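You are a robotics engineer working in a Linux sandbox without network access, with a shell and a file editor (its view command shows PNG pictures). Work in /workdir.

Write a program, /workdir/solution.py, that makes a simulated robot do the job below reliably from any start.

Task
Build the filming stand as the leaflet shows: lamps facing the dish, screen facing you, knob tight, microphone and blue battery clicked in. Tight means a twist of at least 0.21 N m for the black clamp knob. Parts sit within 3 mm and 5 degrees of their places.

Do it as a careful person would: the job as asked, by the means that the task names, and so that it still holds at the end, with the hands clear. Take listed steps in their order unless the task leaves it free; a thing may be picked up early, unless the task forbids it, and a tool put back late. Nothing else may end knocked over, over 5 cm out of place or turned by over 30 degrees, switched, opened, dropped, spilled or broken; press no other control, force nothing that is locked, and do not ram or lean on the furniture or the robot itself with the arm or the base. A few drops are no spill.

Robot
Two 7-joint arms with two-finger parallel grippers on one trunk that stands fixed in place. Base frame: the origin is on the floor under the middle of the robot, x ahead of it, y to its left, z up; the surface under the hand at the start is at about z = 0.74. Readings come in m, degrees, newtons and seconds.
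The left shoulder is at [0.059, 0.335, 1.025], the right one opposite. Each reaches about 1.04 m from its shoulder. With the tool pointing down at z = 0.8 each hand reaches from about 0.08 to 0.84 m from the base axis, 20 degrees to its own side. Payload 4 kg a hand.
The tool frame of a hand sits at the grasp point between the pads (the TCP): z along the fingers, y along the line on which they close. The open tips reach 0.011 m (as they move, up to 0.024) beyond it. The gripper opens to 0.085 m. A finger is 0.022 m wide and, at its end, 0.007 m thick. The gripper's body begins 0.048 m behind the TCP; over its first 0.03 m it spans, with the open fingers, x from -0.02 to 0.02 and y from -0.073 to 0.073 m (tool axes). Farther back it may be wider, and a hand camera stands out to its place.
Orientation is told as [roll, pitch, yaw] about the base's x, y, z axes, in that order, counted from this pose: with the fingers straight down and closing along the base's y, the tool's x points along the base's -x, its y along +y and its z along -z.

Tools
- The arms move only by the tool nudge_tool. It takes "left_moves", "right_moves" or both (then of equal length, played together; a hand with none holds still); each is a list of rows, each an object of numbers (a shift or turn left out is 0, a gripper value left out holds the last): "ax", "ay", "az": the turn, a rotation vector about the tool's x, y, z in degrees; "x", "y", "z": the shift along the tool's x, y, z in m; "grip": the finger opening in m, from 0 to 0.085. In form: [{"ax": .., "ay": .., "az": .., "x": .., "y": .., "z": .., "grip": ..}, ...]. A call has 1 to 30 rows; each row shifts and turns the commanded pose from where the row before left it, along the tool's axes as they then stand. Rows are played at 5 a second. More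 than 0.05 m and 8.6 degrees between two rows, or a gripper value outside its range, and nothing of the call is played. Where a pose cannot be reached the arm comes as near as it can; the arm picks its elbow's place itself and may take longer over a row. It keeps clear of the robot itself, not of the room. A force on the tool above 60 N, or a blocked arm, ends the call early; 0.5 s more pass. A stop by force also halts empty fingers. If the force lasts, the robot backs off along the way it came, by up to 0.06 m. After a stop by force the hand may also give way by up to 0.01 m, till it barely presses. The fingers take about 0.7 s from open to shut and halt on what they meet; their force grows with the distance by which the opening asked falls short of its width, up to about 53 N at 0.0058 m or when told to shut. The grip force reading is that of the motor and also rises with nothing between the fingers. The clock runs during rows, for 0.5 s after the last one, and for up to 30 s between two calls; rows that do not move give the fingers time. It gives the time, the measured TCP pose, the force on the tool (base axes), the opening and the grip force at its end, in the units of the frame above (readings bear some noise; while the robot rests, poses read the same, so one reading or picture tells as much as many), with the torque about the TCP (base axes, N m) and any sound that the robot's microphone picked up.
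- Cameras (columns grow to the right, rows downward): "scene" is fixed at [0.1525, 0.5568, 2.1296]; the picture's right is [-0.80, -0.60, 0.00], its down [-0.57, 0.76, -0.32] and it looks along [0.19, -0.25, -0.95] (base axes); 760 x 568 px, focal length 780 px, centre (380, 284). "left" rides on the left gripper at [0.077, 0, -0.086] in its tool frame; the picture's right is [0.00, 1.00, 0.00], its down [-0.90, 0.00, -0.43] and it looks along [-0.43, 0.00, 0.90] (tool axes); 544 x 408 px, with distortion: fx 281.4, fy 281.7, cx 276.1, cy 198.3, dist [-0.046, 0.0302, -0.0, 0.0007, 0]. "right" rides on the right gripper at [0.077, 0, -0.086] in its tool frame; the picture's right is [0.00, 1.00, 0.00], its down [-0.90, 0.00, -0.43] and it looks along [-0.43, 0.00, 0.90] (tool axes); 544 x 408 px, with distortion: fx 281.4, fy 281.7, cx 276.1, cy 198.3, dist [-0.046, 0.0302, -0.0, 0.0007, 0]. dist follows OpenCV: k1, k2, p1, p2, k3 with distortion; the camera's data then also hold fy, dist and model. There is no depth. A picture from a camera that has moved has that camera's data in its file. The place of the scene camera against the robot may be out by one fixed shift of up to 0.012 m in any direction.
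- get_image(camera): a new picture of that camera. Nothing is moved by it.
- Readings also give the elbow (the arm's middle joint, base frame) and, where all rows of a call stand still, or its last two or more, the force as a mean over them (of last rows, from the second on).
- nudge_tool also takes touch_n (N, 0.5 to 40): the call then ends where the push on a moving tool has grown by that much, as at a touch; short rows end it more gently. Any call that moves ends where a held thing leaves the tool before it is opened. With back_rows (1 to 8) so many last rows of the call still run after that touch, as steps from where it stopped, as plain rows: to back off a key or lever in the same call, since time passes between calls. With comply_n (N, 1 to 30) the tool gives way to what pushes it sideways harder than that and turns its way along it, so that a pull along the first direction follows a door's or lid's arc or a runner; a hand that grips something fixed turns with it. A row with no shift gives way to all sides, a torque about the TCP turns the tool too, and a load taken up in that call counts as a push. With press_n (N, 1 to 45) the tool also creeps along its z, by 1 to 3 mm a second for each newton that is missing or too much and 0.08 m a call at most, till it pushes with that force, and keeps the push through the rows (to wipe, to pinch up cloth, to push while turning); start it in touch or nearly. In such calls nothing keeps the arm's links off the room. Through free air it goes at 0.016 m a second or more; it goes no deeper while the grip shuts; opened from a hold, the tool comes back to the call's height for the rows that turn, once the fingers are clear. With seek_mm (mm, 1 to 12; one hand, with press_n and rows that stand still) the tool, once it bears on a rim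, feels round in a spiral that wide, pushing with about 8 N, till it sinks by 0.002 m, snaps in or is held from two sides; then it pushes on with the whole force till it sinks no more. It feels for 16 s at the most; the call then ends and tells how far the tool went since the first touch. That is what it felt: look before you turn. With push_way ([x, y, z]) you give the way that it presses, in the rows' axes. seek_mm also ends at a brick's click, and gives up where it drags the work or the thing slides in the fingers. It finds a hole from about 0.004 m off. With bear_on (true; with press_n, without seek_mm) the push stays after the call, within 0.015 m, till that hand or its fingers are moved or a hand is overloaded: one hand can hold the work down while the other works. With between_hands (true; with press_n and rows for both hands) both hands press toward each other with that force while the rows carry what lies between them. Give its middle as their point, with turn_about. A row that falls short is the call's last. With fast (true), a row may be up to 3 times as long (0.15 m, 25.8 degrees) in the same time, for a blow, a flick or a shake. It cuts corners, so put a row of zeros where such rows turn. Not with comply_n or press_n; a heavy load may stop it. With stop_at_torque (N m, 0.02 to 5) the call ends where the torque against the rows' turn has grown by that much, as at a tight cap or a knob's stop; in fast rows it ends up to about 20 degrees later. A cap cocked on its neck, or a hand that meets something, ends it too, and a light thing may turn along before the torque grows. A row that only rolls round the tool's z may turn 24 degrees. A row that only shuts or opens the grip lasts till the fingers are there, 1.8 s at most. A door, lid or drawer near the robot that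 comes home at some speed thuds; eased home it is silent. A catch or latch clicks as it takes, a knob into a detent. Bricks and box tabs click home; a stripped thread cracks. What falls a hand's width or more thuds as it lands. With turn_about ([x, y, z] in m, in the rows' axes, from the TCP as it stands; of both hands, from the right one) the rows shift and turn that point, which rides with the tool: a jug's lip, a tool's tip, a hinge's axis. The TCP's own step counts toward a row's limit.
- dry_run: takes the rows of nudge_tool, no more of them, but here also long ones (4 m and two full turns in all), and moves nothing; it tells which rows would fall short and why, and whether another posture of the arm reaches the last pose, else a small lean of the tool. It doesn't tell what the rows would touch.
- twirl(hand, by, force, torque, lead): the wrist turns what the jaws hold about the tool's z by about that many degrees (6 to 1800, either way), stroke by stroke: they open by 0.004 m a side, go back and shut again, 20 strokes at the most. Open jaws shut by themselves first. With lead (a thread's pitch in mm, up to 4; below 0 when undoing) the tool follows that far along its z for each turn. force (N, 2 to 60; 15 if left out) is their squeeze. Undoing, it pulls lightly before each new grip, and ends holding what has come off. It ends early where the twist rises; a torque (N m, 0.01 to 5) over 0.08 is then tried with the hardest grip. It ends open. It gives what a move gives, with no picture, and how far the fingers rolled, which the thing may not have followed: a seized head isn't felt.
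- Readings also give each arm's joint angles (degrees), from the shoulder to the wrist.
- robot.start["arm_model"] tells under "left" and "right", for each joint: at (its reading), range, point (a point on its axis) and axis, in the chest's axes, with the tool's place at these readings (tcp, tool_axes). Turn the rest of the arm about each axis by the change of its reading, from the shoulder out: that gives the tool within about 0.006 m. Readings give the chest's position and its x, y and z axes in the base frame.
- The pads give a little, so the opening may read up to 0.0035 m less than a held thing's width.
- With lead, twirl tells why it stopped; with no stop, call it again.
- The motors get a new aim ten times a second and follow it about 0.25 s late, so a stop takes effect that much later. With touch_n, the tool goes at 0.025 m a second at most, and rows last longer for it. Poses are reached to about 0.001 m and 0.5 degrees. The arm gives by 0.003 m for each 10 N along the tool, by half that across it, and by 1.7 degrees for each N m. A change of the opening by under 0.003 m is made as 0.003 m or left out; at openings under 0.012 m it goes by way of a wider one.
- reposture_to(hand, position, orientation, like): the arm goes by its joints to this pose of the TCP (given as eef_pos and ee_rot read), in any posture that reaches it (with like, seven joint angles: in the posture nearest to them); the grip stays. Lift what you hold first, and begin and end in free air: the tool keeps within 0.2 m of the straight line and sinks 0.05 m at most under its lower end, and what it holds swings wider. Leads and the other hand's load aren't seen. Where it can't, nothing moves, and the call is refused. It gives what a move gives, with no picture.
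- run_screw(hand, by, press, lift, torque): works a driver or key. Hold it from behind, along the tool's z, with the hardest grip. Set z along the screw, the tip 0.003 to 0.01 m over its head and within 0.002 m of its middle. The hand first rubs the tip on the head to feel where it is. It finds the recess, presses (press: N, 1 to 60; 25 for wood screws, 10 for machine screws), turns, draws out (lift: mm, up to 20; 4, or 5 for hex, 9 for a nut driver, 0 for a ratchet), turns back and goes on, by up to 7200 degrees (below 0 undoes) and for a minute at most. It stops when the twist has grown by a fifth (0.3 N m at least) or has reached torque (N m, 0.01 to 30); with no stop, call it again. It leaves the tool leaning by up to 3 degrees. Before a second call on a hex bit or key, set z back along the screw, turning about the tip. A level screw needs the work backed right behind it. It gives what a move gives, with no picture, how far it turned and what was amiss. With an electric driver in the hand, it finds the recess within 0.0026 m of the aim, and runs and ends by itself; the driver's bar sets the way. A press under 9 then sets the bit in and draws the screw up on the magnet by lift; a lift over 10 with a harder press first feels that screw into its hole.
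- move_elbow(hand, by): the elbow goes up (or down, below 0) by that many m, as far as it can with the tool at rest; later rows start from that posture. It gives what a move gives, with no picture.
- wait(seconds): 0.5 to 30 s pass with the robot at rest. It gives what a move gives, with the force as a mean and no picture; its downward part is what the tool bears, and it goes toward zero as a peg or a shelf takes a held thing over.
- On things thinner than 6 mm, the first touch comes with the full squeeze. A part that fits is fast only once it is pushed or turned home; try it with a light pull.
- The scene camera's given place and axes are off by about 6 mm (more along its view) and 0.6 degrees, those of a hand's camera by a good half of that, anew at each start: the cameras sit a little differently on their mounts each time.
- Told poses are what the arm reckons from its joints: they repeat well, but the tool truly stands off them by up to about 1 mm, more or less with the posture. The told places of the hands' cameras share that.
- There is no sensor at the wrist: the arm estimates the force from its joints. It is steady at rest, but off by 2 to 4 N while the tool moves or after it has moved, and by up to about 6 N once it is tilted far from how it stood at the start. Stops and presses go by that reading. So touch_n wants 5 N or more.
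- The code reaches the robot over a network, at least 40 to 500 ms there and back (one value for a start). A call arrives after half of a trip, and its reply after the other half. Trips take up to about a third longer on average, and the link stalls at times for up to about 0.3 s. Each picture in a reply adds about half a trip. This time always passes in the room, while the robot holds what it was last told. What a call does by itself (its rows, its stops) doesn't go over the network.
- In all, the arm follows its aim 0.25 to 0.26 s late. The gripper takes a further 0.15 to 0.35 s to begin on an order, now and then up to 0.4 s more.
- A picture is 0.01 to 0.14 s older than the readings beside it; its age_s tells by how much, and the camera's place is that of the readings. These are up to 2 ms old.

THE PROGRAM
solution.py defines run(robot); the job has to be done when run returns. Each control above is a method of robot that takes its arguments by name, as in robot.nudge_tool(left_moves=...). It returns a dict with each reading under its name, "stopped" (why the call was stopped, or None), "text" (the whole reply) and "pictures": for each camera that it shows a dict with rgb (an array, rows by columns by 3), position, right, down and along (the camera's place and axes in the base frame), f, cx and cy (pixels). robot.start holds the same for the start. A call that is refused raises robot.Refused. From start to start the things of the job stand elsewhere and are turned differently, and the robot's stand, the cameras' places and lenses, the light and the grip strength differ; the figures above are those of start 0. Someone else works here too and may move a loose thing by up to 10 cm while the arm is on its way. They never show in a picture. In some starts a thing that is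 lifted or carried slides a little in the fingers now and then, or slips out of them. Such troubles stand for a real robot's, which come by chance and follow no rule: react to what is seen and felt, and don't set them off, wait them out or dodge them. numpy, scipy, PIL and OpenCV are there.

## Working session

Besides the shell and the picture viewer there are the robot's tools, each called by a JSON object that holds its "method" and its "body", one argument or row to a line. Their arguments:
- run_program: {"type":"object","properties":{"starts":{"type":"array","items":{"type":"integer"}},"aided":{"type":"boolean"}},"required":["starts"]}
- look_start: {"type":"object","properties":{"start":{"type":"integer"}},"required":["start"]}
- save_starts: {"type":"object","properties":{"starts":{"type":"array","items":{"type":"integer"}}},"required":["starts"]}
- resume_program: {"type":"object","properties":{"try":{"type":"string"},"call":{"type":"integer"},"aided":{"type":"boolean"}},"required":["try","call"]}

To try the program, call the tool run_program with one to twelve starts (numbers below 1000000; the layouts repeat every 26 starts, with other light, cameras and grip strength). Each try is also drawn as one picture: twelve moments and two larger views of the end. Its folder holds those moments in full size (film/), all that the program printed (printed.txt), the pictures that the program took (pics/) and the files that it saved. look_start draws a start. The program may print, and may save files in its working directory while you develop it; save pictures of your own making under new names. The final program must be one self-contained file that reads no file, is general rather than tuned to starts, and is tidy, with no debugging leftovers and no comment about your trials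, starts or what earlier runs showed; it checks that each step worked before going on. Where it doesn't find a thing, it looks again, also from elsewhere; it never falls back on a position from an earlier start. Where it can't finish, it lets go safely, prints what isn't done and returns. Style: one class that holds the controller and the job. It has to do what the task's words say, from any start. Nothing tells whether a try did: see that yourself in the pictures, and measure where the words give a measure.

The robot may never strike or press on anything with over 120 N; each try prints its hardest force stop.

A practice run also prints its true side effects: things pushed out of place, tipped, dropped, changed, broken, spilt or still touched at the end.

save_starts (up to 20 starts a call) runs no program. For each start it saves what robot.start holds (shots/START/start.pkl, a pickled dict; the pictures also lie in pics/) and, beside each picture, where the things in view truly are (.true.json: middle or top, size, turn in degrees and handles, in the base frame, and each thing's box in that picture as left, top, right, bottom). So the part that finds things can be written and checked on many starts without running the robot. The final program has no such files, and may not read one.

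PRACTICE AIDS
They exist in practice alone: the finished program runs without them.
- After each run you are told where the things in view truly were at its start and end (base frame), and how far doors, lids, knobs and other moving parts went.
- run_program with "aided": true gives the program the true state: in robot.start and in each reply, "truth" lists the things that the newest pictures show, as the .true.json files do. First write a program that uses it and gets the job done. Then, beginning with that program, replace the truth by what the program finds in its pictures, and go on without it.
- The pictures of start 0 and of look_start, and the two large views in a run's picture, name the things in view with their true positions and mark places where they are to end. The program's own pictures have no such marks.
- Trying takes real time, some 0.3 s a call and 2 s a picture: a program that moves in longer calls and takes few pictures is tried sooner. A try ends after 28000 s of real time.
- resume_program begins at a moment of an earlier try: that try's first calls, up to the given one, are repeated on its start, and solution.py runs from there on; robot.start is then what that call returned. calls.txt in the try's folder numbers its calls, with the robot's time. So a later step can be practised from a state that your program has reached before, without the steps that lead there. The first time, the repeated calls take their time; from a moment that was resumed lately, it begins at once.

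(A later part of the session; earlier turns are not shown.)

```bash
cd /workdir && sed -n 520,900p src/e_job.py
```

```text
        guesses = scattered(base.shape, on_table(was)[None], 3000, 0.05, np.diag([0, 0, 0.6, 1, 1, 0]))
        nearby = best_of(base.shape, fits_from(base.shape, guesses, views, others, 0.015, ON_TABLE, STANDING))
        for t in (on_table(was), nearby.pose):
            self.move_stand('base', t)
            flat = refitted(base.shape, t, views, self.known(base), STANDING, [0.003], ON_TABLE)
            tipping = np.diag([1, 1, 0.2, 0.3, 0.3, 0.7])
            askew = refitted(base.shape, flat.pose, views, self.known(base), FREE, [0.006], tipping)
            results.append(askew if lean_of(base.shape, askew.pose) > 1 and askew.edges > flat.edges + 0.1 else flat)
        found = max(results, key=lambda result: result.edges)
        base.doubtful = found.edges < 0.25
        self.move_stand('base', was if base.doubtful else found.pose)
        self.see_trays(views)
        if base.doubtful:
            raise RuntimeError('the base was not found again')

    # ----- Planning how to take a part ------------------------------------------------------------

    def joints_after(self, hand, joints, part, grasp, tools, obstacles, loaded=False):
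        """An arm's joints after coming down on each tool pose in turn, with the part from the first on; or None."""
        arm, carrying = self.arms[hand], loaded_hand(part.shape, grasp)
        now, aside = forward(arm, joints[None])[0][0], self.resting_boxes(OTHER[hand])
        for tool in tools:
            about = obstacles if loaded else joined([obstacles, placed(part.shape.hull, tool @ inverse(grasp.pose))])
            body = carrying if loaded else hand_boxes(OPEN)
            above, after = cleared(body, tool, about), cleared(carrying, tool, obstacles)
            down = straight_way(above, tool, 0.01)
            if box_gaps(hand_boxes(min(grasp.width + PLAY, OPEN)), down, obstacles).min() < 0.5 * MM:
                return None
            route = plan_route(arm, joints, now, above, body, joined([about, aside]))
            track = route and followed(arm, route.joints, np.concatenate([down[::3], straight_way(tool, after, 0.03)]))
            if track is None:
                return None
            joints, now, loaded = track[-1], after, True
        return joints

    def can_go(self, hand, *task):
        """Whether an arm can do that from where it is, or else from its resting posture."""
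        return any(self.joints_after(hand, joints, *task) is not None
                   for joints in (self.joints(hand), self.rest_joints(hand)))

    def can_pass(self, giver, part, first, second, poses, obstacles):
        """Whether the giver can take a part from the first pose to the second, and the other hand on to the third."""
        start, meeting, goal = poses
        taker, arm, giving, taking = OTHER[giver], self.arms[giver], meeting @ first.pose, meeting @ second.pose
        joints = self.joints_after(giver, self.rest_joints(giver), part, first, [start @ first.pose, giving], obstacles)
        track = None if joints is None else followed(arm, joints, giving[None])
        if track is None:
            return False
        about = joined([obstacles, arm_boxes(arm, track[0], giving, first.width), placed(part.shape.hull, meeting)])
        route = self.route_from_rest(taker, taking @ STEP_BACK, hand_boxes(OPEN), about, 0.023)
        track = route and followed(self.arms[taker], route.joints, taking[None])
        if track is None:
            return False
        return self.joints_after(taker, track[0], part, second, [goal @ second.pose], obstacles, True) is not None

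    def plan_transfer(self, part, goals, extra, usable=None, without=()):
        """How to get a part to one of the goal poses: with one hand, or by passing it to the other; or None."""
        grasps, (ground, others) = grasps_of(part.kind), self.scenery(part, *without)
        obstacles, starts = joined([ground, others]), part.pose[None]
        if part.shape.folds == ROUND:
            level = np.cross(EZ, part.pose[:3, 2]) + 1e-6 * EY
            axes = np.stack([np.cross(level, part.pose[:3, 2]), level, part.pose[:3, 2]], 1)
            starts = nearest_alike(part.shape, part.pose, pose(axes)) @ part.shape.symmetries
        picks = grasp_options(self.arms, part.shape, grasps, starts, ground, others, 70, 45)
        if not any(np.isfinite(costs).any() for costs in picks.costs.values()):
            return None
        places = grasp_options(self.arms, part.shape, grasps, goals, ground, others, 62, 28)
        for hand in HANDS:
            turns = angle_of(inverse(self.tools[hand]) @ picks.tools)
            picks.costs[hand] += grasps.cost[:, None] + 0.4 * (turns / 180) ** 2
            picks.costs[hand] += sum(0.7 + 3 * are_alike(picks.tools, tool, 25) for tool in self.tried[hand])
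            places.costs[hand] += extra + (0 if usable is None else np.where(usable, 0, np.inf)[:, None])
        passing = None
        for _ in range(40):
            totals = {hand: picks.costs[hand].min(1) + places.costs[hand].min(1) for hand in HANDS}
            hand = min(HANDS, key=lambda h: totals[h].min())
            g = np.argmin(totals[hand])
            if totals[hand][g] > 7 and passing is None:
                passing = self.plan_passing(part, grasps, starts, goals, picks, places, obstacles) or False
            if not np.isfinite(totals[hand][g]) or (passing and passing.cost < totals[hand][g]):
                break
            s, grasp = np.argmin(picks.costs[hand][g]), chosen(grasps, g)
            p = np.argmin(places.costs[hand][g] + 0.6 * (angle_of(inverse(starts[s]) @ goals) / 180) ** 2)
            if self.can_go(hand, part, grasp, [picks.tools[g, s], places.tools[g, p]], obstacles):
                return Record(cost=totals[hand][g], hand=hand, grasp=grasp, start=starts[s], goal=goals[p], second=None)
            failed, k = (places, p) if self.can_go(hand, part, grasp, [picks.tools[g, s]], obstacles) else (picks, s)
            failed.costs[hand][are_alike(failed.tools, failed.tools[g, k])] = np.inf
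        return passing or None

    def plan_passing(self, part, grasps, starts, goals, picks, places, obstacles):
        """A plan in which one hand lifts the part and the other takes it over in the air, or None."""
        pairs = []
        for giver in HANDS:
            costs = picks.costs[giver].min(1), places.costs[OTHER[giver]].min(1) + grasps.cost
            best = itertools.islice(grasp_pairs(grasps, *costs, opposed, 0.004), 10)
            pairs += [(cost, giver, a, b) for cost, a, b in best]
        for cost, giver, a, b in sorted(pairs)[:10]:
            taker, first, second = OTHER[giver], chosen(grasps, a), chosen(grasps, b)
            s, p = np.argmin(picks.costs[giver][a]), np.argmin(places.costs[taker][b])
            meetings = meeting_poses(self.arms, {giver: first, taker: second}, part.shape, obstacles, self.edge)
            for meeting in meetings[:4]:
                if self.can_pass(giver, part, first, second, (starts[s], meeting, goals[p]), obstacles):
                    return Record(cost=cost + 4, hand=giver, grasp=first, start=starts[s], goal=goals[p],
                                  second=second, meeting=meeting)
        return None

    def spare_places(self, part, most=30):
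        """Poses in which the part would lie flat on a free patch of a tray, and what each costs."""
        grid = grid_between((-0.12, -0.12, 0), (0.12, 0.12, 0), (0.03, 0.03, 1)).reshape(-1, 3)
        spots = np.vstack([apply(self.furniture[name].pose, grid + SHAPES[name].floor * EZ) for name in TRAYS])
        r = turn(EZ, np.arange(0, 360, 30)) @ levelled(part.shape, part.pose)
        lying = pose(r, -((part.shape.corners - part.shape.middle) @ r[0, 2]).min() * EZ - r @ part.shape.middle)
        goals = shifted(lying, spots[:, None]).reshape(-1, 4, 4)
        gaps = box_gaps(part.shape.hull, goals, self.scenery(part)[1], 0.05)
        middles = np.repeat(spots, len(r), 0)
        rim = np.tile(np.repeat(np.abs(grid).max(1), len(r)), 2) + 0.8 * part.shape.radius - 0.13
        costs = (((0.05 - gaps) / 0.02) ** 2 + (np.maximum(rim, 0) / 0.02) ** 2
                 + 3 * np.linalg.norm(middles - part.pose[:3, 3], axis=1)
                 + 8 * np.maximum(self.edge + EDGE_ROOM - middles[:, 0], 0)
                 + (np.maximum(0.24 - np.abs(middles[:, 1] - self.built['base'].pose[1, 3]), 0) / 0.03) ** 2)
        best = cheapest(np.where(gaps > 0.01, costs, np.inf), most)
        return goals[best], costs[best]

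    # ----- Taking, passing and putting down -------------------------------------------------------

    def shut_on(self, hand, kind, grasp):
        self.grip(hand, grasp.shut)
        if not self.spans(hand, grasp) or self.opening(hand) > grasp.width + 0.005:
            self.grip(hand, min(grasp.width + 0.016, OPEN))
            raise RuntimeError(f'the {hand} hand did not get hold of the {kind}')

    def close_on(self, hand, part, grasp):
        """Shuts the fingers on a part and notes how it is held."""
        self.shut_on(hand, part.kind, grasp)
        short = (inverse(part.pose @ grasp.pose) @ self.tools[hand])[:3, 3] * (1, 0, 1)
        part.grasp = Record(**{**vars(grasp), 'pose': grasp.pose @ pose(position=short)})
        part.doubtful, self.held[hand] = False, part

    def reach_round(self, hand, part, grasp):
        """Looks at a part from above and comes down round it."""
        if self.opening(hand) < OPEN - 0.005:
            self.grip(hand, OPEN)
        above = cleared(hand_boxes(OPEN), part.pose @ grasp.pose, joined(self.scenery()))
        self.travel(hand, above)
        view, part.doubtful = self.look(hand), True
        belief, freedom = FLAT if lean_of(part.shape, part.pose) < 0.5 else LEANING
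        found = refitted(part.shape, part.pose, [view], self.known(part), belief, [0.003], freedom)
        if found.edges < 0.33 or found.colours < 0.25 or found.moved > 0.008:
            raise RuntimeError(f'the {part.kind} is not as it was')
        part.pose = found.pose
        tool = part.pose @ grasp.pose
        opening = best_opening(grasp.width, tool, *self.scenery(part))
        self.shift_to(hand, shifted(tool, (above[2, 3] - tool[2, 3]) * EZ), opening=opening)
        if self.feel_to(hand, tool) > 0.004:
            raise RuntimeError(f'the {hand} hand met something on its way down to the {part.kind}')

    def fit_across(self, part, view):
        """A held part's pose as one view shows it, at about the distance at which it is thought to be."""
        freedom = np.diag([0.3, 0.3, 0.3, 1, 1, 1]) @ across_sight([view], apply(part.pose, part.shape.middle))
        return refitted(part.shape, part.pose, [view], self.known(part), spreads(1, 1, 0.8, 0.8), [0.002], freedom)

    def pass_over(self, giver, plan):
        """Holds the part out, and lets the other hand take it."""
        part, taker = self.held[giver], OTHER[giver]
        self.travel(giver, plan.meeting @ part.grasp.pose)
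        if self.opening(taker) < OPEN - 0.005:
            self.grip(taker, OPEN)
        self.travel(taker, part.pose @ plan.second.pose @ STEP_BACK)
        own, view = self.look(giver), self.look(taker)
        if not self.see_held(giver, [own]) or self.fit_across(part, view).edges < 0.45:
            self.see_held(giver, [own, view])
        found = self.fit_across(part, view)
        if found.edges > 0.3:
            part.grasp.pose = inverse(found.pose) @ self.tools[giver]
            part.pose = found.pose
        tool = part.pose @ plan.second.pose
        self.shift_to(taker, tool @ STEP_BACK, opening=min(plan.second.width + 0.014, OPEN))
        width = part.grasp.width
        try:
            if self.feel_to(taker, tool) > 0.004:
                raise RuntimeError(f'the {taker} hand could not reach round the {part.kind}')
            self.check_hold(giver)
            self.close_on(taker, part, plan.second)
        except RuntimeError:
            self.shift_to(taker, tool @ STEP_BACK, 0.012)
            raise
        del self.held[giver]
        self.grip(giver, min(width + 0.014, OPEN))
        self.shift_to(giver, self.tools[giver] @ STEP_BACK, 0.012)
        self.check_hold(taker)
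        self.rest(giver)

    def take(self, part, plan):
        """Grips a part as planned, and returns the hand."""
        part.pose = plan.start
        self.tried[plan.hand].append(plan.start @ plan.grasp.pose)
        self.rest(OTHER[plan.hand])
        self.reach_round(plan.hand, part, plan.grasp)
        self.close_on(plan.hand, part, plan.grasp)
        return plan.hand

    def lift(self, hand):
        """Lifts what the hand has gripped, unless a first pull shows it to be far heavier than any part."""
        part, start = self.held[hand], self.tools[hand]
        self.play(hand, rows_along(start, straight_way(start, shifted(start, 0.008 * EZ), 0.004)) + [{}])
        if self.readings[f'{hand}_wrist_force'][2] < -HEAVIEST:
            self.shift_to(hand, start, 0.004)
            self.let_go(hand)
            part.doubtful = True
            raise RuntimeError(f'the {part.kind} is held fast, or something else is in the {hand} hand')
        self.rise(hand, 0.022)

    def draw_in(self, hand):
        """Takes a held part away from the table's edge, so that it is not carried along there."""
        short = self.edge + EDGE_ROOM - apply(self.held[hand].pose, self.held[hand].shape.middle)[0]
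        if short > 0.03:
            goal = cleared(self.body(hand), shifted(self.tools[hand], short * EX), self.obstacles(hand), 0)
            route = self.route(hand, [goal], (0.014,))
            if route and strain(self.arms[hand], goal) < 3:
                self.follow(hand, route)

    def fetch(self, part, plan):
        """Carries out a plan as far as holding the part in the hand that is to place it, and returns that hand."""
        self.lift(self.take(part, plan))
        self.draw_in(plan.hand)
        if plan.second is None:
            return plan.hand
        self.pass_over(plan.hand, plan)
        return OTHER[plan.hand]

    def put_down(self, hand, goal):
        part = self.held[hand]
        self.travel(hand, cleared(self.body(hand), goal @ part.grasp.pose, joined(self.scenery(part)), 0.06))
        self.feel_to(hand, shifted(goal @ part.grasp.pose, -0.025 * EZ), 6)
        self.let_go(hand)
        part.doubtful = True
        self.rise(hand, 0.05)

    def set_aside(self, part, plan=None):
        """Takes a part that is in the way, or lies badly, to a free patch of a tray."""
        plan = plan or self.plan_transfer(part, *self.spare_places(part))
        if plan is None:
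            raise RuntimeError(f'the {part.kind} is in the way and cannot be moved')
        self.put_down(self.fetch(part, plan), plan.goal)
        self.find_again(part)
        part.pose = nearest_alike(part.shape, part.pose, plan.goal)

    def free_hand(self, hand):
        """After a trouble: puts down what the hand holds, or else opens it, and takes it clear."""
        part = self.held.get(hand)
        if part:
            self.rise(hand, 0.01)
            goals, extra = self.spare_places(part)
            grasp = Record(**{name: np.array([value]) for name, value in vars(part.grasp).items()})
            options = grasp_options({hand: self.arms[hand]}, part.shape, grasp, goals, *self.scenery(part), 85, 45)
            costs, obstacles = options.costs[hand][0] + extra, joined(self.scenery(part))
            for k in cheapest(costs, 12):
                if self.can_go(hand, part, part.grasp, [options.tools[0, k]], obstacles, True):
                    return self.put_down(hand, goals[k])
            shift = apply(goals[0], part.shape.middle) - apply(part.pose, part.shape.middle)
            return self.put_down(hand, shifted(part.pose, shift))
        if box_gaps(self.body(hand), self.tools[hand], joined(self.scenery()))[0] < 0.015:
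            self.rise(hand)

    def clear_hands(self):
        """Frees the hands and takes them to their sides, as far as each will."""
        for hand in self.freest_first():
            try:
                self.free_hand(hand)
                self.rest(hand)
            except RuntimeError as trouble:
                print(trouble)

    # ----- The leaflet's steps --------------------------------------------------------------------

    def base_amiss(self):
        """By how many degrees the base has to turn to face the robot."""
        return wrapped(FACING_YAW - heading(self.built['base'].pose[:3, 0]))

    def place_base(self):
        """Brings the base within easy reach, flat on the table and with its front to the robot."""
        base = self.built['base']
        target = np.array([max(self.edge + 0.115, min(base.pose[0, 3], 0.52)), self.middle])
        carried = 0
        for _ in range(8):
            amiss = self.base_amiss()
            square = abs(amiss) < 10 and lean_of(base.shape, base.pose) < 1
            far = base.pose[0, 3] > target[0] + 0.04
            if square and not far:
                return
            plan = self.plan_base(target, amiss) or (far and self.plan_base(target, 0))
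            if not plan:
                raise RuntimeError('there is no way to move the base')
            if square and base.pose[0, 3] - plan.way[-1, 0, 3] < 0.03:
                return
            if plan.blocking:
                self.set_aside(plan.blocking[0])
            else:
                self.carry_base(plan, weigh=plan.lift > 0 and carried < 2)  # a force reading may be off for good
                self.find_base_again()
                carried += 1
        raise RuntimeError('the base did not come all the way')

    def plan_base(self, target, amiss):
        """The way for the base, a grasp for each hand and the loose parts that lie in that way; or None."""
        base, grasps = self.built['base'], grasps_of('base')
        fixed = joined(placed(thing.shape.hull, thing.pose) for thing in self.furniture.values() if thing is not base)
        loose = [part for part in self.parts if part.pose is not None]
        boxes = [placed(part.shape.hull, part.pose) for part in loose]
        lift, suiting = (BASE_LIFT, balanced) if abs(amiss) > 15 or lean_of(base.shape, base.pose) > 1 else (0, apart)
        way = base_way(base.pose, target, amiss, lift, base.shape.hull, fixed, joined(boxes))
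        gaps = [box_gaps(base.shape.hull, way, one) for one in boxes]
        blocking = [part for part, gap in zip(loose, gaps)
                    if gap.min() < min(MM, gap[0] - 2 * MM) or lift and gap[-1] < LANDING_GAP]
        grasps = chosen(grasps, (grasps.cost < 0.6) & (grasps.pose[:, 2, 2] < -0.8) & (grasps.pose[:, 2, 3] > 0.041))
        stations = way[[*range(0, len(way), 3), -1]]
        options = grasp_options(self.arms, base.shape, grasps, stations, *self.scenery(base, *blocking), 45, 25)
        costs = [options.costs[hand].mean(1) + 3 * grasps.cost + 1.5 * np.abs(grasps.pose[:, 0, 1]) for hand in HANDS]
        for _, *pair in itertools.islice(grasp_pairs(grasps, *costs, suiting, 0.025), 40):
            for order in (1, -1):
                holds = {hand: chosen(grasps, g) for hand, g in zip(HANDS[::order], pair[::order])}
                if self.can_carry(holds, way):
                    return Record(holds=holds, way=way, lift=lift, blocking=blocking)
        return None

    def can_carry(self, holds, way):
        """Whether the arms, one after the other, can get from their resting postures to the base and along its way."""
        scenery, arms = joined(self.scenery()), []
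        for hand, hold in holds.items():
            tools, arm = way @ hold.pose, self.arms[hand]
            above = shifted(cleared(hand_boxes(OPEN), tools[0], scenery), 0.005 * EZ)
            obstacles = joined([scenery, *[boxes[0] for boxes in arms]])
            route = self.route_from_rest(hand, above, hand_boxes(OPEN), obstacles, 0.025)
            track = route and followed(arm, route.joints, tools)
            if track is None:
                return False
            arms.append([arm_boxes(arm, joints, tool, hold.width + 0.022) for joints, tool in zip(track, tools)])
        return all(box_gaps(one, np.eye(4), other)[0] > 0.005 for one, other in zip(*arms))

    def carry_base(self, plan, weigh):
        """Takes the base by two of its sockets, moves it along the planned way and lets go."""
        base = self.built['base']
        for hand in HANDS:
            self.unwind(hand)
        for hand, hold in plan.holds.items():
            self.reach_round(hand, base, hold)
        try:
            for hand in HANDS:
                self.shut_on(hand, 'base', plan.holds[hand])
            start = self.tools['left']
            self.lead_base(plan, weigh)
            base.pose = on_table(self.tools['left'] @ inverse(start) @ base.pose)
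        finally:
            self.play_together({hand: [{'grip': plan.holds[hand].width + 0.018}, {}] for hand in HANDS})
        for hand in HANDS:
            self.rise(hand, 0.05)
        for hand in self.freest_first():
            self.unwind(hand)

    def lead_base(self, plan, weigh):
        """Moves both hands along the base's way; sets it down early if they are stopped or one bears no weight."""
        starts = dict(self.tools)
        way = shifted(plan.way, 0.2 * (plan.way[:, 2:3, 3] - TABLE) * EZ)  # the arms sag under the load

        def play(poses):
            moves = np.concatenate([straight_way(a, b, 0.007, 3) for a, b in zip(poses, poses[1:])]) @ inverse(poses[0])
            rows = {hand: rows_along(tool, moves @ tool) + [{}] for hand, tool in self.tools.items()}
            return self.play_together(rows)

        def bears(hand):
            return self.spans(hand, plan.holds[hand]) and self.readings[f'{hand}_wrist_force'][2] < -2.5

        if play(way[:2]) or weigh and not all(map(bears, HANDS)) or play(way[1:]):
            shares = np.linspace(0.1, 1, 10)[:, None]
            self.play_together({hand: rows_along(tool, shifted(tool, (starts[hand][2, 3] - tool[2, 3]) * shares * EZ))
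                                for hand, tool in self.tools.items() if bears(hand)}, touch_n=20)

    def seat_of(self, step):
        return self.built[step.host].pose @ step.seat

    def height_over_seat(self, part, step):
```

```bash
cd /workdir && sed -n 900,1263p src/e_job.py
```

```text
    def height_over_seat(self, part, step):
        """How far the part stands above its seat; infinite if it isn't in line with it."""
        local = inverse(self.seat_of(step)) @ nearest_alike(part.shape, part.pose, self.seat_of(step))
        return local[2, 3] if np.linalg.norm(local[:2, 3]) < 0.005 and angle_of(local) < 9 else np.inf

    def parts_for(self, step):
        """The loose parts of the step's kind; only the one at the seat, if one has been left there."""
        parts = [part for part in self.parts if part.kind == step.kind and self.is_loose(part)]
        shape, seat = SHAPES[step.kind], self.seat_of(step)
        there = [part for part in parts
                 if part.pose is not None and box_gaps(shape.hull, part.pose, placed(shape.hull, seat))[0] < 0.01]
        return there[:1] or parts

    def plan_step(self, step, detours=3):
        """The loose part that is the easiest to bring to the step's seat, and the plan; clears the way if need be."""
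        parts, turns = self.parts_for(step), SHAPES[step.kind].symmetries
        goals = self.seat_of(step) @ (turns[turns[:, 2, 2] > 0] if parts[0].keyed else turns)
        extra, usable = np.zeros(len(goals)), None
        if step.kind == 'knob':
            poses = grasps_of('knob').pose
            usable = (poses[:, 2, 2] < -0.999) & (np.linalg.norm(poses[:, :2, 3], axis=1) < MM)
        elif step.depth > 0.012:
            goals = np.concatenate([goals, shifted(goals, (step.depth - 0.009) * EZ)])
            extra = np.r_[extra, extra + 1.5]
        planner = functools.partial(self.plan_transfer, goals=goals, extra=extra, usable=usable)
        seen = [part for part in parts if not part.doubtful]
        plans = sorted(((planner(part), part) for part in seen), key=lambda item: item[0].cost if item[0] else np.inf)
        for plan, part in plans:
            if plan and (plan.cost < 12 or detours == 0):
                return part, plan
            relay = detours and self.plan_relay(part, planner, plan.cost - 5 if plan else np.inf)
            if relay:
                self.set_aside(part, relay)
                return self.plan_step(step, detours - 1)
            if plan:
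                return part, plan
        for part in seen if detours else ():
            hull = placed(part.shape.hull, part.pose)
            near = sorted(filter(self.is_loose, self.things(part, *self.furniture.values())),
                          key=lambda other: box_gaps(other.shape.hull, other.pose, hull, 0.1)[0])
            for other in near[:3]:
                if (planner(part, without=[other])
                        or self.plan_transfer(part, *self.spare_places(part), without=[other])):
                    self.set_aside(other)
                    return self.plan_step(step, detours - 1)
        for part in parts:
            part.doubtful = True
        raise RuntimeError(f'there is no way to take a {step.kind} to its place')

    def plan_relay(self, part, planner, most):
        """A plan that lays the part down where the planner then finds a cheaper way for it, or None."""
        goals, extra = self.spare_places(part, 600)
        was, best = part.pose, None
        for goal in best_distinct(part.shape, goals, -extra, 0.08, 12):
            first = self.plan_transfer(part, goal[None], 0)
            part.pose = goal
            then = first and planner(part)
            part.pose = was
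            if then and first.cost + then.cost < most:
                best, most = first, first.cost + then.cost
            if most < 9:
                break
        return best

    def hover_pose(self, hand, step, goal):
        """A tool pose over the seat from which the camera sees the host past the held part."""
        part, host = self.held[hand], self.built[step.host]
        obstacles, body = joined(self.scenery(part)), self.body(hand)
        above = cleared(body, goal @ part.grasp.pose, obstacles, step.depth + 0.015)
        back = unit(-above[:3, 0] * (1, 1, 0))
        mouth = apply(host.pose, host.shape.points)
        mouth = mouth[np.argsort(np.linalg.norm(mouth - apply(self.seat_of(step), step.depth * EZ), axis=1))[:80]]
        screens = joined([placed(part.shape.hull, inverse(part.grasp.pose)), finger_boxes(part.grasp.width)])
        best, least = above, np.inf
        for shift, lift in itertools.product((0, 0.015, 0.03, 0.045), (0, 0.02)):
            tool = shifted(above, shift * back + lift * EZ)
            cost = boxes_hide(placed(screens, tool), apply(tool, MOUNT[:3, 3]), mouth).mean() + 6 * (shift + lift)
            easy = strain(self.arms[hand], tool) < strain(self.arms[hand], above) + 1
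            if cost < least and easy and box_gaps(body, tool, obstacles)[0] > 0.012:
                best, least = tool, cost
        return best

    def look_across(self, hand, step):
        """A list with the other hand's view of the held part, shifted to show the host where it is thought to be."""
        other, host = OTHER[hand], self.built[step.host]
        mouth = apply(step.seat, (step.depth + 0.004) * EZ)
        across = unit(self.tools[hand][:3, 1] * (1, 1, 0))
        views = self.look_at(other, apply(host.pose, mouth), 0.22, [side * across - 0.8 * EZ for side in (-1, 1)])
        self.rest(other)
        belief = spreads(0.05, 0.05, 1.5, 0.5)
        for view in views:
            found = refitted(host.shape, host.pose, [view], self.known(host), belief, [0.002], SLIDING)
            if is_borne_out(found):
                view.camera = shifted(view.camera, apply(host.pose, mouth) - apply(found.pose, mouth))
        return views

    def aim(self, hand, step, both):
        """Looks at the host and the held part, with one camera or both; tells whether the part sits as thought."""
        view = self.look(hand)
        self.see_stand(view, step.host)
        return not both and self.see_held(hand, [view]) or self.see_held(hand, [view, *self.look_across(hand, step)])

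    def over_seat(self, hand, step, goal, least):
        """Moves the held part sideways to over its seat, at least so high; returns the tool's pose with it seated."""
        part, up = self.held[hand], self.seat_of(step)[:3, 2]
        tool = nearest_alike(part.shape, self.seat_of(step), goal) @ part.grasp.pose
        self.shift_to(hand, shifted(tool, max((self.tools[hand][:3, 3] - tool[:3, 3]) @ up, step.depth + least) * up))
        return tool

    def line_up(self, hand, step, goal):
        """Brings the held part just over its seat, and starts anew if it turns out to have slid in the fingers."""
        for _ in range(4):
            self.travel(hand, self.hover_pose(hand, step, goal))
            if self.aim(hand, step, False):
                tool, up = self.over_seat(hand, step, goal, 0.012), self.seat_of(step)[:3, 2]
                if self.feel_to(hand, shifted(tool, (step.depth + 0.006) * up)) > 0.003:
                    self.shift_to(hand, shifted(self.tools[hand], 0.005 * up))
                if self.aim(hand, step, True):
                    return self.over_seat(hand, step, goal, 0.003)
            self.rise(hand, 0.015)
        raise RuntimeError(f'the {step.kind} does not keep its place in the hand')

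    def insert(self, hand, step, goal):
        """Lowers the held part into its seat, as deep as the fingers may go."""
        part = self.held[hand]
        for _ in range(3):
            tool, up = self.line_up(hand, step, goal), self.seat_of(step)[:3, 2]
            heights = np.arange(0, max(step.depth - 0.006, MM), MM)
            widths = np.full(len(heights), part.grasp.width)
            free = np.isfinite(crowding(widths, shifted(tool, heights[:, None] * up), *self.scenery(part)))
            if not free.any() and step.kind != 'knob':
                raise RuntimeError(f'the {part.kind} sits too badly in the hand')
            self.clicked = False
            if self.press_in(hand, step, tool, up, heights[np.argmax(free)]):
                return
            self.rise(hand, 0.015)
        raise RuntimeError(f'the {part.kind} does not go into its seat')

    def press_in(self, hand, step, tool, up, lowest):
        """Goes down to the lowest height over `tool`, feeling for the hole if need be; tells whether it is in."""
        part = self.held[hand]

        def height():
            return (self.tools[hand][:3, 3] - tool[:3, 3]) @ up

        def lower(force):
            aside = apply(part.pose, part.shape.middle) - apply(tool @ inverse(part.grasp.pose), part.shape.middle)
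            self.feel_to(hand, shifted(tool, aside + ((lowest or -0.002) - aside @ up) * up), force)

        lower(6)
        if step.depth < 0.01:
            return True
        if height() > max(step.depth - 0.007, lowest + 0.002):
            self.play(hand, [{}], press_n=10, seek_mm=3, push_way=(-up @ self.tools[hand][:3, :3]).tolist())
        if lowest + 0.002 < height() < step.depth - 0.001:
            lower(11)
        if height() > max(0.6 * step.depth, lowest + 0.002):
            return False
        if step.clicks and not lowest:
            self.press_to_click(hand, up)
        return True

    def bear_down(self, hand, up, force):
        """Moves the hand's aim by as much as the arm gives, so that it comes to push with about this force."""
        tool = self.tools[hand]
        more = (force - up @ self.readings[f'{hand}_wrist_force']) * GIVE * (1 + (up @ tool[:3, 2]) ** 2) / 2
        self.play(hand, rows_along(tool, straight_way(tool, shifted(tool, -more * up), 0.002)) + [{}] * 3)

    def press_to_click(self, hand, up):
        """Pushes ever harder until a click is heard or the hand sinks too far, and eases off."""
        start = self.tools[hand][:3, 3]
        for force in (18, 26, 34, 42, 49, 51):
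            if not self.clicked and (start - self.tools[hand][:3, 3]) @ up < 0.007:
                self.bear_down(hand, up, force)
        self.bear_down(hand, up, 3)

    def tighten(self, hand):
        """Screws the knob down until the twist has risen to what is asked."""
        knob = self.held.pop(hand)
        knob.doubtful, start = True, self.tools[hand][2, 3]
        for _ in range(6):
            reply = self.call('twirl', hand=hand, by=1800, force=20, torque=KNOB_TWIST, lead=KNOB_PITCH)
            if reply['stopped']:
                break
        knob.pose = shifted(knob.pose, (self.tools[hand][2, 3] - start) * EZ)
        if 'torque asked' not in str(reply['stopped']):
            raise RuntimeError(f'the knob did not get tight: {reply["stopped"]}')

    def push_home(self, part, step):
        """Pushes on the part's top with shut fingertips; returns the hand and the height over the seat as felt."""
        seat, height = self.seat_of(step), self.height_over_seat(part, step)
        top = apply(nearest_alike(part.shape, part.pose, seat), step.press)
        yaws = heading(seat[:3, 1]) + np.arange(0, 360, 180 if step.kind in ('head', 'camera') else 30)
        yaw, pitch = np.array(list(itertools.product(yaws, (0, -12, 12, -24, 24)))).T
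        r = tool_rotation(yaw, pitch)
        lower_edge = 0.011 * np.sign(-r[:, 2, :1] * (pitch != 0)[:, None]) * r[:, :, 0]
        tools = pose(r, top - r @ (tip_reach(0) * EZ) - lower_edge)
        deepest = shifted(tools, -(height + MM) * EZ)
        costs = (pitch / 12) ** 2 + crowding(np.zeros(len(tools)), deepest, *self.scenery(part))
        costs = np.array([costs + strain(self.arms[hand], shifted(tools, 0.02 * EZ))
                          + 3 * np.linalg.norm(self.tools[hand][:3, 3] - top)
                          + (angle_of(inverse(self.tools[hand]) @ tools) / 150) ** 2 for hand in HANDS])
        for h, k in zip(*np.unravel_index(cheapest(costs.ravel(), 30), costs.shape)):
            hand, above = HANDS[h], shifted(tools[k], 0.025 * EZ)
            obstacles = joined([*self.scenery(), self.resting_boxes(OTHER[hand])])
            if self.route_from_rest(hand, above, hand_boxes(0), obstacles):
                break
        else:
            raise RuntimeError(f'there is no way to push on the {part.kind}')
        self.rest(OTHER[hand])
        if box_gaps(hand_boxes(0), self.tools[hand], self.obstacles(hand))[0] < 0.01:
            self.rise(hand)
        self.grip(hand, 0)
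        self.travel(hand, above)
        self.shift_to(hand, shifted(tools[k], 0.01 * EZ))
        home = shifted(tools[k], -height * EZ)
        self.feel_to(hand, shifted(home, -0.006 * EZ), 10)
        if step.clicks:
            self.press_to_click(hand, EZ)
        elif self.tools[hand][2, 3] > home[2, 3] + 0.0015:
            self.bear_down(hand, EZ, 24)
        felt = self.tools[hand][2, 3] - home[2, 3]
        self.shift_to(hand, shifted(self.tools[hand], 0.045 * EZ), 0.012)
        return hand, felt

    def seated_fit(self, part, step, views):
        """The best pose for a part that stands in its seat, upright or leaning in its play, home or not."""
        others = self.known(part)
        play = np.degrees(MM / step.depth) * (np.ptp(part.shape.corners, axis=0) < 0.025)
        leans = pose(np.array([turn(EX, a * play[1]) @ turn(EY, b * play[0]) for a in (0, -1, 1) for b in (0, -1, 1)]))
        pivot = pose(position=step.depth / 2 * EZ)
        heights = pose(position=np.arange(0, step.depth + 0.003, 0.003)[:, None, None] * EZ)
        poses = self.seat_of(step) @ pivot @ leans @ inverse(pivot) @ heights
        scores = overall_scores(part.shape, poses.reshape(-1, 4, 4), views, MM).reshape(poses.shape[:2])
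        scores -= 0.01 * angle_of(leans)
        poses = [poses[k, np.argmax(scores[k])] for k in np.unique([0, np.argmax(scores.max(1))])]
        poses = [fitted(part.shape, t, views, others, spreads(1.5, 2, 0.7, 1), 3, about=t[:3, 3]) for t in poses]
        home, *raised = [judged(part.shape, t, views, others) for t in poses]
        return raised[0] if raised and raised[0].evidence > 1.15 * home.evidence + 5 else home

    def look_in_seat(self, part, step):
        """Looks from several sides whether a part that was let go of at its seat stands in it."""
        middle = apply(self.seat_of(step), part.shape.middle)
        found = self.seated_fit(part, step, self.look_round(middle, 0.24, 3, 35))
        if found.edges > 0.3 and found.colours > 0.3:
            part.pose, part.doubtful = found.pose, False

    def see_seated(self, hand, part, step):
        """Looks at a part that has just been let go of, and returns how far above its seat it stands."""
        part.doubtful = True
        room = box_gaps(hand_boxes(OPEN), self.tools[hand], self.obstacles(hand))[0]
        if self.opening(hand) < OPEN - 0.005 and room > 0.008:
            self.grip(hand, OPEN)
        view = self.look(hand)
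        self.see_stand(view, step.host)
        found = self.seated_fit(part, step, [view])
        if found.edges > 0.4 and found.colours > 0.4:
            part.pose, part.doubtful = found.pose, False
        else:
            self.look_in_seat(part, step)
        if part.doubtful:
            raise RuntimeError(f'the {part.kind} does not show in its seat')
        return self.height_over_seat(part, step)

    def fit_part(self, step):
        """One step of the leaflet: fetches the part, puts it in, drives it home and checks it."""
        part = self.parts_for(step)[0]
        height = np.inf if part.doubtful else self.height_over_seat(part, step)
        if step.kind == 'knob' or part.jammed or height > step.depth - 0.004:
            part, plan = self.plan_step(step)
            on_thread = step.kind == 'knob' and height < step.depth - 0.0015
            hand = self.take(part, plan) if on_thread else self.fetch(part, plan)
            if not on_thread:
                self.insert(hand, step, plan.goal)
            if step.kind == 'knob':
                self.tighten(hand)
            else:
                self.let_go(hand)
            part.doubtful, part.jammed = True, False
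            self.rise(hand, 0.04)
            height = self.see_seated(hand, part, step)
        self.finish_part(part, step, height)

    def finish_part(self, part, step, height):
        """Pushes a part home if it stands proud of its seat or hasn't clicked, and notes it as built."""
        unfinished = height > 0.002 or step.clicks and not self.clicked
        if unfinished and np.isfinite(height) and step.kind not in ('dish', 'knob'):
            hand, felt = self.push_home(part, step)
            height = self.see_seated(hand, part, step)
            if abs(felt) < 0.002 and np.isfinite(height):
                part.pose, height = shifted(part.pose, -height * EZ), 0
        if height > (0.005 if step.kind == 'dish' else 0.003):
            part.jammed = not (step.clicks and self.clicked)
            raise RuntimeError(f'the {part.kind} is not home')
        if step.clicks and not self.clicked:
            if part.shape.reversible:  # then its catch is at the other end
                part.pose, part.keyed, part.jammed = part.pose @ pose(turn(EX, 180), 2 * part.shape.middle), True, True
            raise RuntimeError(f'the {part.kind} did not click')
        part.pose = shifted(part.pose, -height * EZ)
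        self.built[step.name] = part

    def settle_doubts(self, step):
        """Looks again for the loose parts that may have moved, and for those that the step needs and were not found."""
        for part in self.parts:
            wanted = step is not None and part.kind == step.kind
            if part.doubtful and self.is_loose(part) and (wanted or part.pose is not None):
                if wanted and part.pose is not None and np.isfinite(self.height_over_seat(part, step)):
                    self.look_in_seat(part, step)
                if part.doubtful:
                    self.find_again(part)

    def persist(self, name, action, step=None):
        """Tries an action a few times, freeing the hands and looking again after each trouble."""
        self.tried = {hand: [] for hand in HANDS}
        for attempt in range(9):
            try:
                if attempt:
                    self.clear_hands()
                if not self.held:
                    if self.built['base'].doubtful or attempt in (2, 5):
                        self.find_base_again()
                    self.settle_doubts(step)
                    return action()
            except RuntimeError as trouble:
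                print(f'{name}: {trouble}')
        raise RuntimeError(f'gave up on the {name}')

    def check_stand(self):
        """Looks round the finished stand, and counts as loose what clearly no longer shows in its seat."""
        views = self.look_round(self.built['base'].pose[:3, 3] + 0.1 * EZ, 0.32, 6, 40)
        results = [self.seated_fit(self.built[step.name], step, views) for step in STEPS]
        for step, found in zip(STEPS, results):
            if step.host not in self.built or found.due > 200 and found.edges < 0.15 and found.colours < 0.25:
                self.built.pop(step.name).doubtful = True

    def build(self):
        self.find_everything()
        try:
            self.persist('base', self.place_base)
        except RuntimeError as trouble:
            print(trouble)
        for _ in range(2):
            for step in STEPS:
                if step.name not in self.built:
                    self.persist(step.name, functools.partial(self.fit_part, step), step)
            self.check_stand()
            if all(step.name in self.built for step in STEPS):
                break

    def run(self):
        try:
            self.build()
        except RuntimeError as trouble:
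            print(trouble)
        for _ in range(3):
            self.clear_hands()
        undone = [step.name for step in STEPS if step.name not in self.built]
        if 'base' in self.built and abs(self.base_amiss()) > 20:
            undone.append('turning the screen to the front')
        print('Not done: ' + ', '.join(undone) if undone else 'The filming stand is built.')


def run(robot):
    StandBuilder(robot).run()
```

```bash
cd /workdir && cat lg.sh tr.sh raw.sh; ./tr.sh 048_start73 "blue battery: the right arm has no room" 30 4 | cut -c1-260 | head -70
```

```text
#!/bin/bash
# lg.sh run "step" [maxlines] : compact log of one step
awk -v s="===== $2 after" 'index($0,"=====")==1{p=(index($0,s)==1)} p' /workdir/runs/$1/log.txt | sed -E "s/\{'fast': True\}/F/; s/ q=\[[^]]*\]//; s/ +/ /g; s/\[ /[/g; s/\. / /g; s/\.\]/]/g; s/nudge //; s/the force on the tool changed by as much as was asked/touch/; s/'touch_n': /t/; s/-0\b/0/g; s/ t=[0-9]+//" | cut -c1-${W:-170} | head -${3:-60}
#!/bin/bash
# tr.sh run "trouble text" before after : context of the first such trouble
grep -m${5:-1} -B${3:-10} -A${4:-3} "!! $2" /workdir/runs/$1/log.txt | sed -E "s/\{'fast': True\}/F/; s/ +/ /g; s/\[ /[/g; s/\. / /g; s/\.\]/]/g; s/nudge //; s/ t=[0-9]+//; s/(left|right) hand out of reach, approached as far as the arm can//; s/the force on the tool changed by as much as was asked.*/touch/; s/'touch_n': /t/; s/\{'position.*\]\}//; s/ \(1 is at the shoulder\)//" | cut -c1-${W:-230}
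#!/bin/bash
# raw.sh run from to : log lines between two call numbers, with joints
awk -v a=$2 -v b=$3 '{ if (match($0,/#[0-9]+ /)) n=substr($0,RSTART+1,RLENGTH-2)+0; if (n>=a && n<=b) print }' /workdir/runs/$1/log.txt | sed -E "s/\{'fast': True\}/F/; s/ +/ /g; s/\[ /[/g; s/\. / /g; s/\.\]/]/g; s/nudge //; s/ t=[0-9]+//; s/(left|right) hand out of reach, approached as far as the arm can//; s/the force on the tool changed by as much as was asked/touch/; s/'touch_n': /t/; s/\{'position.*\]\}//" | cut -c1-${W:-260}
#698 r n=3 p=[384.2 -265.4 807.5] r=[0 15 -51] F=[-1.3 -0.2 -0.5] w=23.9 g=44 q=[-25 38 -36 118 13 38 112] 
#699 r n=4 p=[459.1 -265.7 807.6] r=[0 15 -51] F=[-1.1 0.4 -0.7] w=23.9 g=44 q=[-22 44 -35 104 14 47 112] 
> pass_over right plan(cost=7.1 right grasp([0 22.6 28.2][180 75 90] w=24 c=1.3) second=grasp([4.1 0 -17.7][0 -15 0] w=10 c=1.3))
 #700 r n=22 p=[560.9 157.4 981.1] r=[33 44 -51] F=[-1.1 -2.2 -0.4] w=23.9 g=44 q=[0 52 -51 81 -12 28 98] 
 #701 move_ r n=0 {'by': 0.3} p=[561 157.7 981.3] r=[33 44 -51] F=[-1.1 -0.7 -0.2] w=23.9 g=43 q=[17 43 -17 82 -56 40 128] : row 1
 #702 l n=8 F p=[539 253.9 1024.9] r=[52 14 -178] F=[-1.6 -2.4 -0.6] w=85.1 g=0 q=[-25 29 -5 97 -53 74 51] 
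 ~ 0704_204_see_held_bluebattery d=[0 0.8 0.5][3.8 -0 0 ] due=183 e=0.80 c=0.91
 ~ 0704_205_fit_across_bluebattery d=[-1.1 -0.3 -0.5][-4.4 0.9 0.1] due=80 e=0.68 c=0.93
 ~ 0704_206_fit_across_bluebattery d=[-0.6 -0.2 -0.4][-0.1 0.2 0 ] due=138 e=0.49 c=0.79
 #705 l n=3 p=[537.4 250.5 1028.8] r=[48 14 -178] F=[-2.2 -2.7 -1.1] w=24.3 g=0 q=[-22 26 -4 98 -52 71 47] 
 #706 l n=16 {t8} p=[549.4 205.6 989.5] r=[48 14 -178] F=[-0.3 -0.8 1.3] w=24.3 g=0 q=[-18 29 -6 101 -55 63 49] 
 #707 l n=2 p=[549.5 205.7 989.4] r=[48 14 -178] F=[-0.3 -1.1 1 ] w=10.3 g=44 q=[-18 29 -6 101 -55 63 49] 
 #708 r n=2 p=[561.2 157.4 981 ] r=[33 44 -51] F=[-0.9 -2 0.5] w=37.6 g=0 q=[17 43 -17 82 -56 40 128] 
 #709 r n=7 p=[557.5 109.5 1016.8] r=[33 44 -51] F=[0.4 0.5 1.3] w=37.6 g=0 q=[12 37 -16 85 -56 46 128] 
 #710 r n=11 F p=[409.8 -496.6 1071.1] r=[-0 0 -90] F=[0.3 0.9 -0.2] w=37.6 g=0 q=[-15 11 14 90 -3 80 118] 
> insert left blue battery [480.6 27.1 967.3][180 -1.3 -93.3]
 > line_up left blue battery [480.6 27.1 967.3][180 -1.3 -93.3]
 #711 l n=18 p=[480.1 38 1019 ] r=[-0 -14 87] F=[0.1 1.6 0 ] w=10.3 g=44 q=[36 36 -10 64 16 90 48] 
 ~ 0712_207_see_stand_base d=[0.4 0.1 -0 ][0 0 0.2] due=846 e=0.58 c=0.71
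 ~ 0712_208_see_stand_camera d=[-1.1 -0.6 -0 ][-0.1 0.6 0.5] due=478 e=0.73 c=0.77
 ~ 0712_209_see_held_bluebattery d=[-0.3 0.1 0.1][-0.1 -0.4 -0 ] due=139 e=0.49 c=0.60
 #713 l n=2 p=[479.9 23 1018.8] r=[0 -14 87] F=[-0.8 1.7 -0.3] w=10.3 g=44 q=[38 38 -10 60 16 92 46] 
 #714 l n=3 {t8} p=[480.4 23.8 1009.8] r=[-0 -14 88] F=[-0.6 0.9 0 ] w=10.3 g=44 q=[38 38 -9 62 16 91 46] 
 ~ 0715_210_see_stand_base d=[-0 0.1 -0 ][0 -0 0] due=915 e=0.56 c=0.78
 ~ 0715_211_see_stand_camera d=[-0.3 -0.2 0 ][0 0.3 -0 ] due=361 e=0.67 c=0.77
 > look_across left blue battery
 #716 r n=2 p=[409.8 -496.8 1071.1] r=[-0 -0 -90] F=[0.8 -0.1 0.5] w=85.1 g=0 q=[-15 11 14 90 -2 80 118] 
 #717 r n=10 F p=[375.1 1 1034.1] r=[25 35 -135] F=[0.6 0.5 2.5] w=85.1 g=0 q=[-52 -36 -88 113 -17 33 1] 
 > unwind right
 #719 r n=4 p=[375.2 -0.1 1100.3] r=[25 35 -135] F=[-0.1 0 2.2] w=85.1 g=0 q=[-47 -33 -80 105 -13 44 1] 
!! blue battery: the right arm has no room to unwind
> free_hand left
 #720 l n=2 p=[480.4 23.3 1019.6] r=[-0 -14 88] F=[-0.2 1 -0.9] w=9.9 g=44 q=[38 37 -9 60 16 92 46] 
 > put_down left [472.6 280.4 783.9][-180 -0 87.5]
 #721 l n=28 p=[471.9 285.2 861.3] r=[-0 -15 -92] F=[-0.9 -2.3 0.1] w=9.9 g=44 q=[12 30 23 109 -34 52 -55] 
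```

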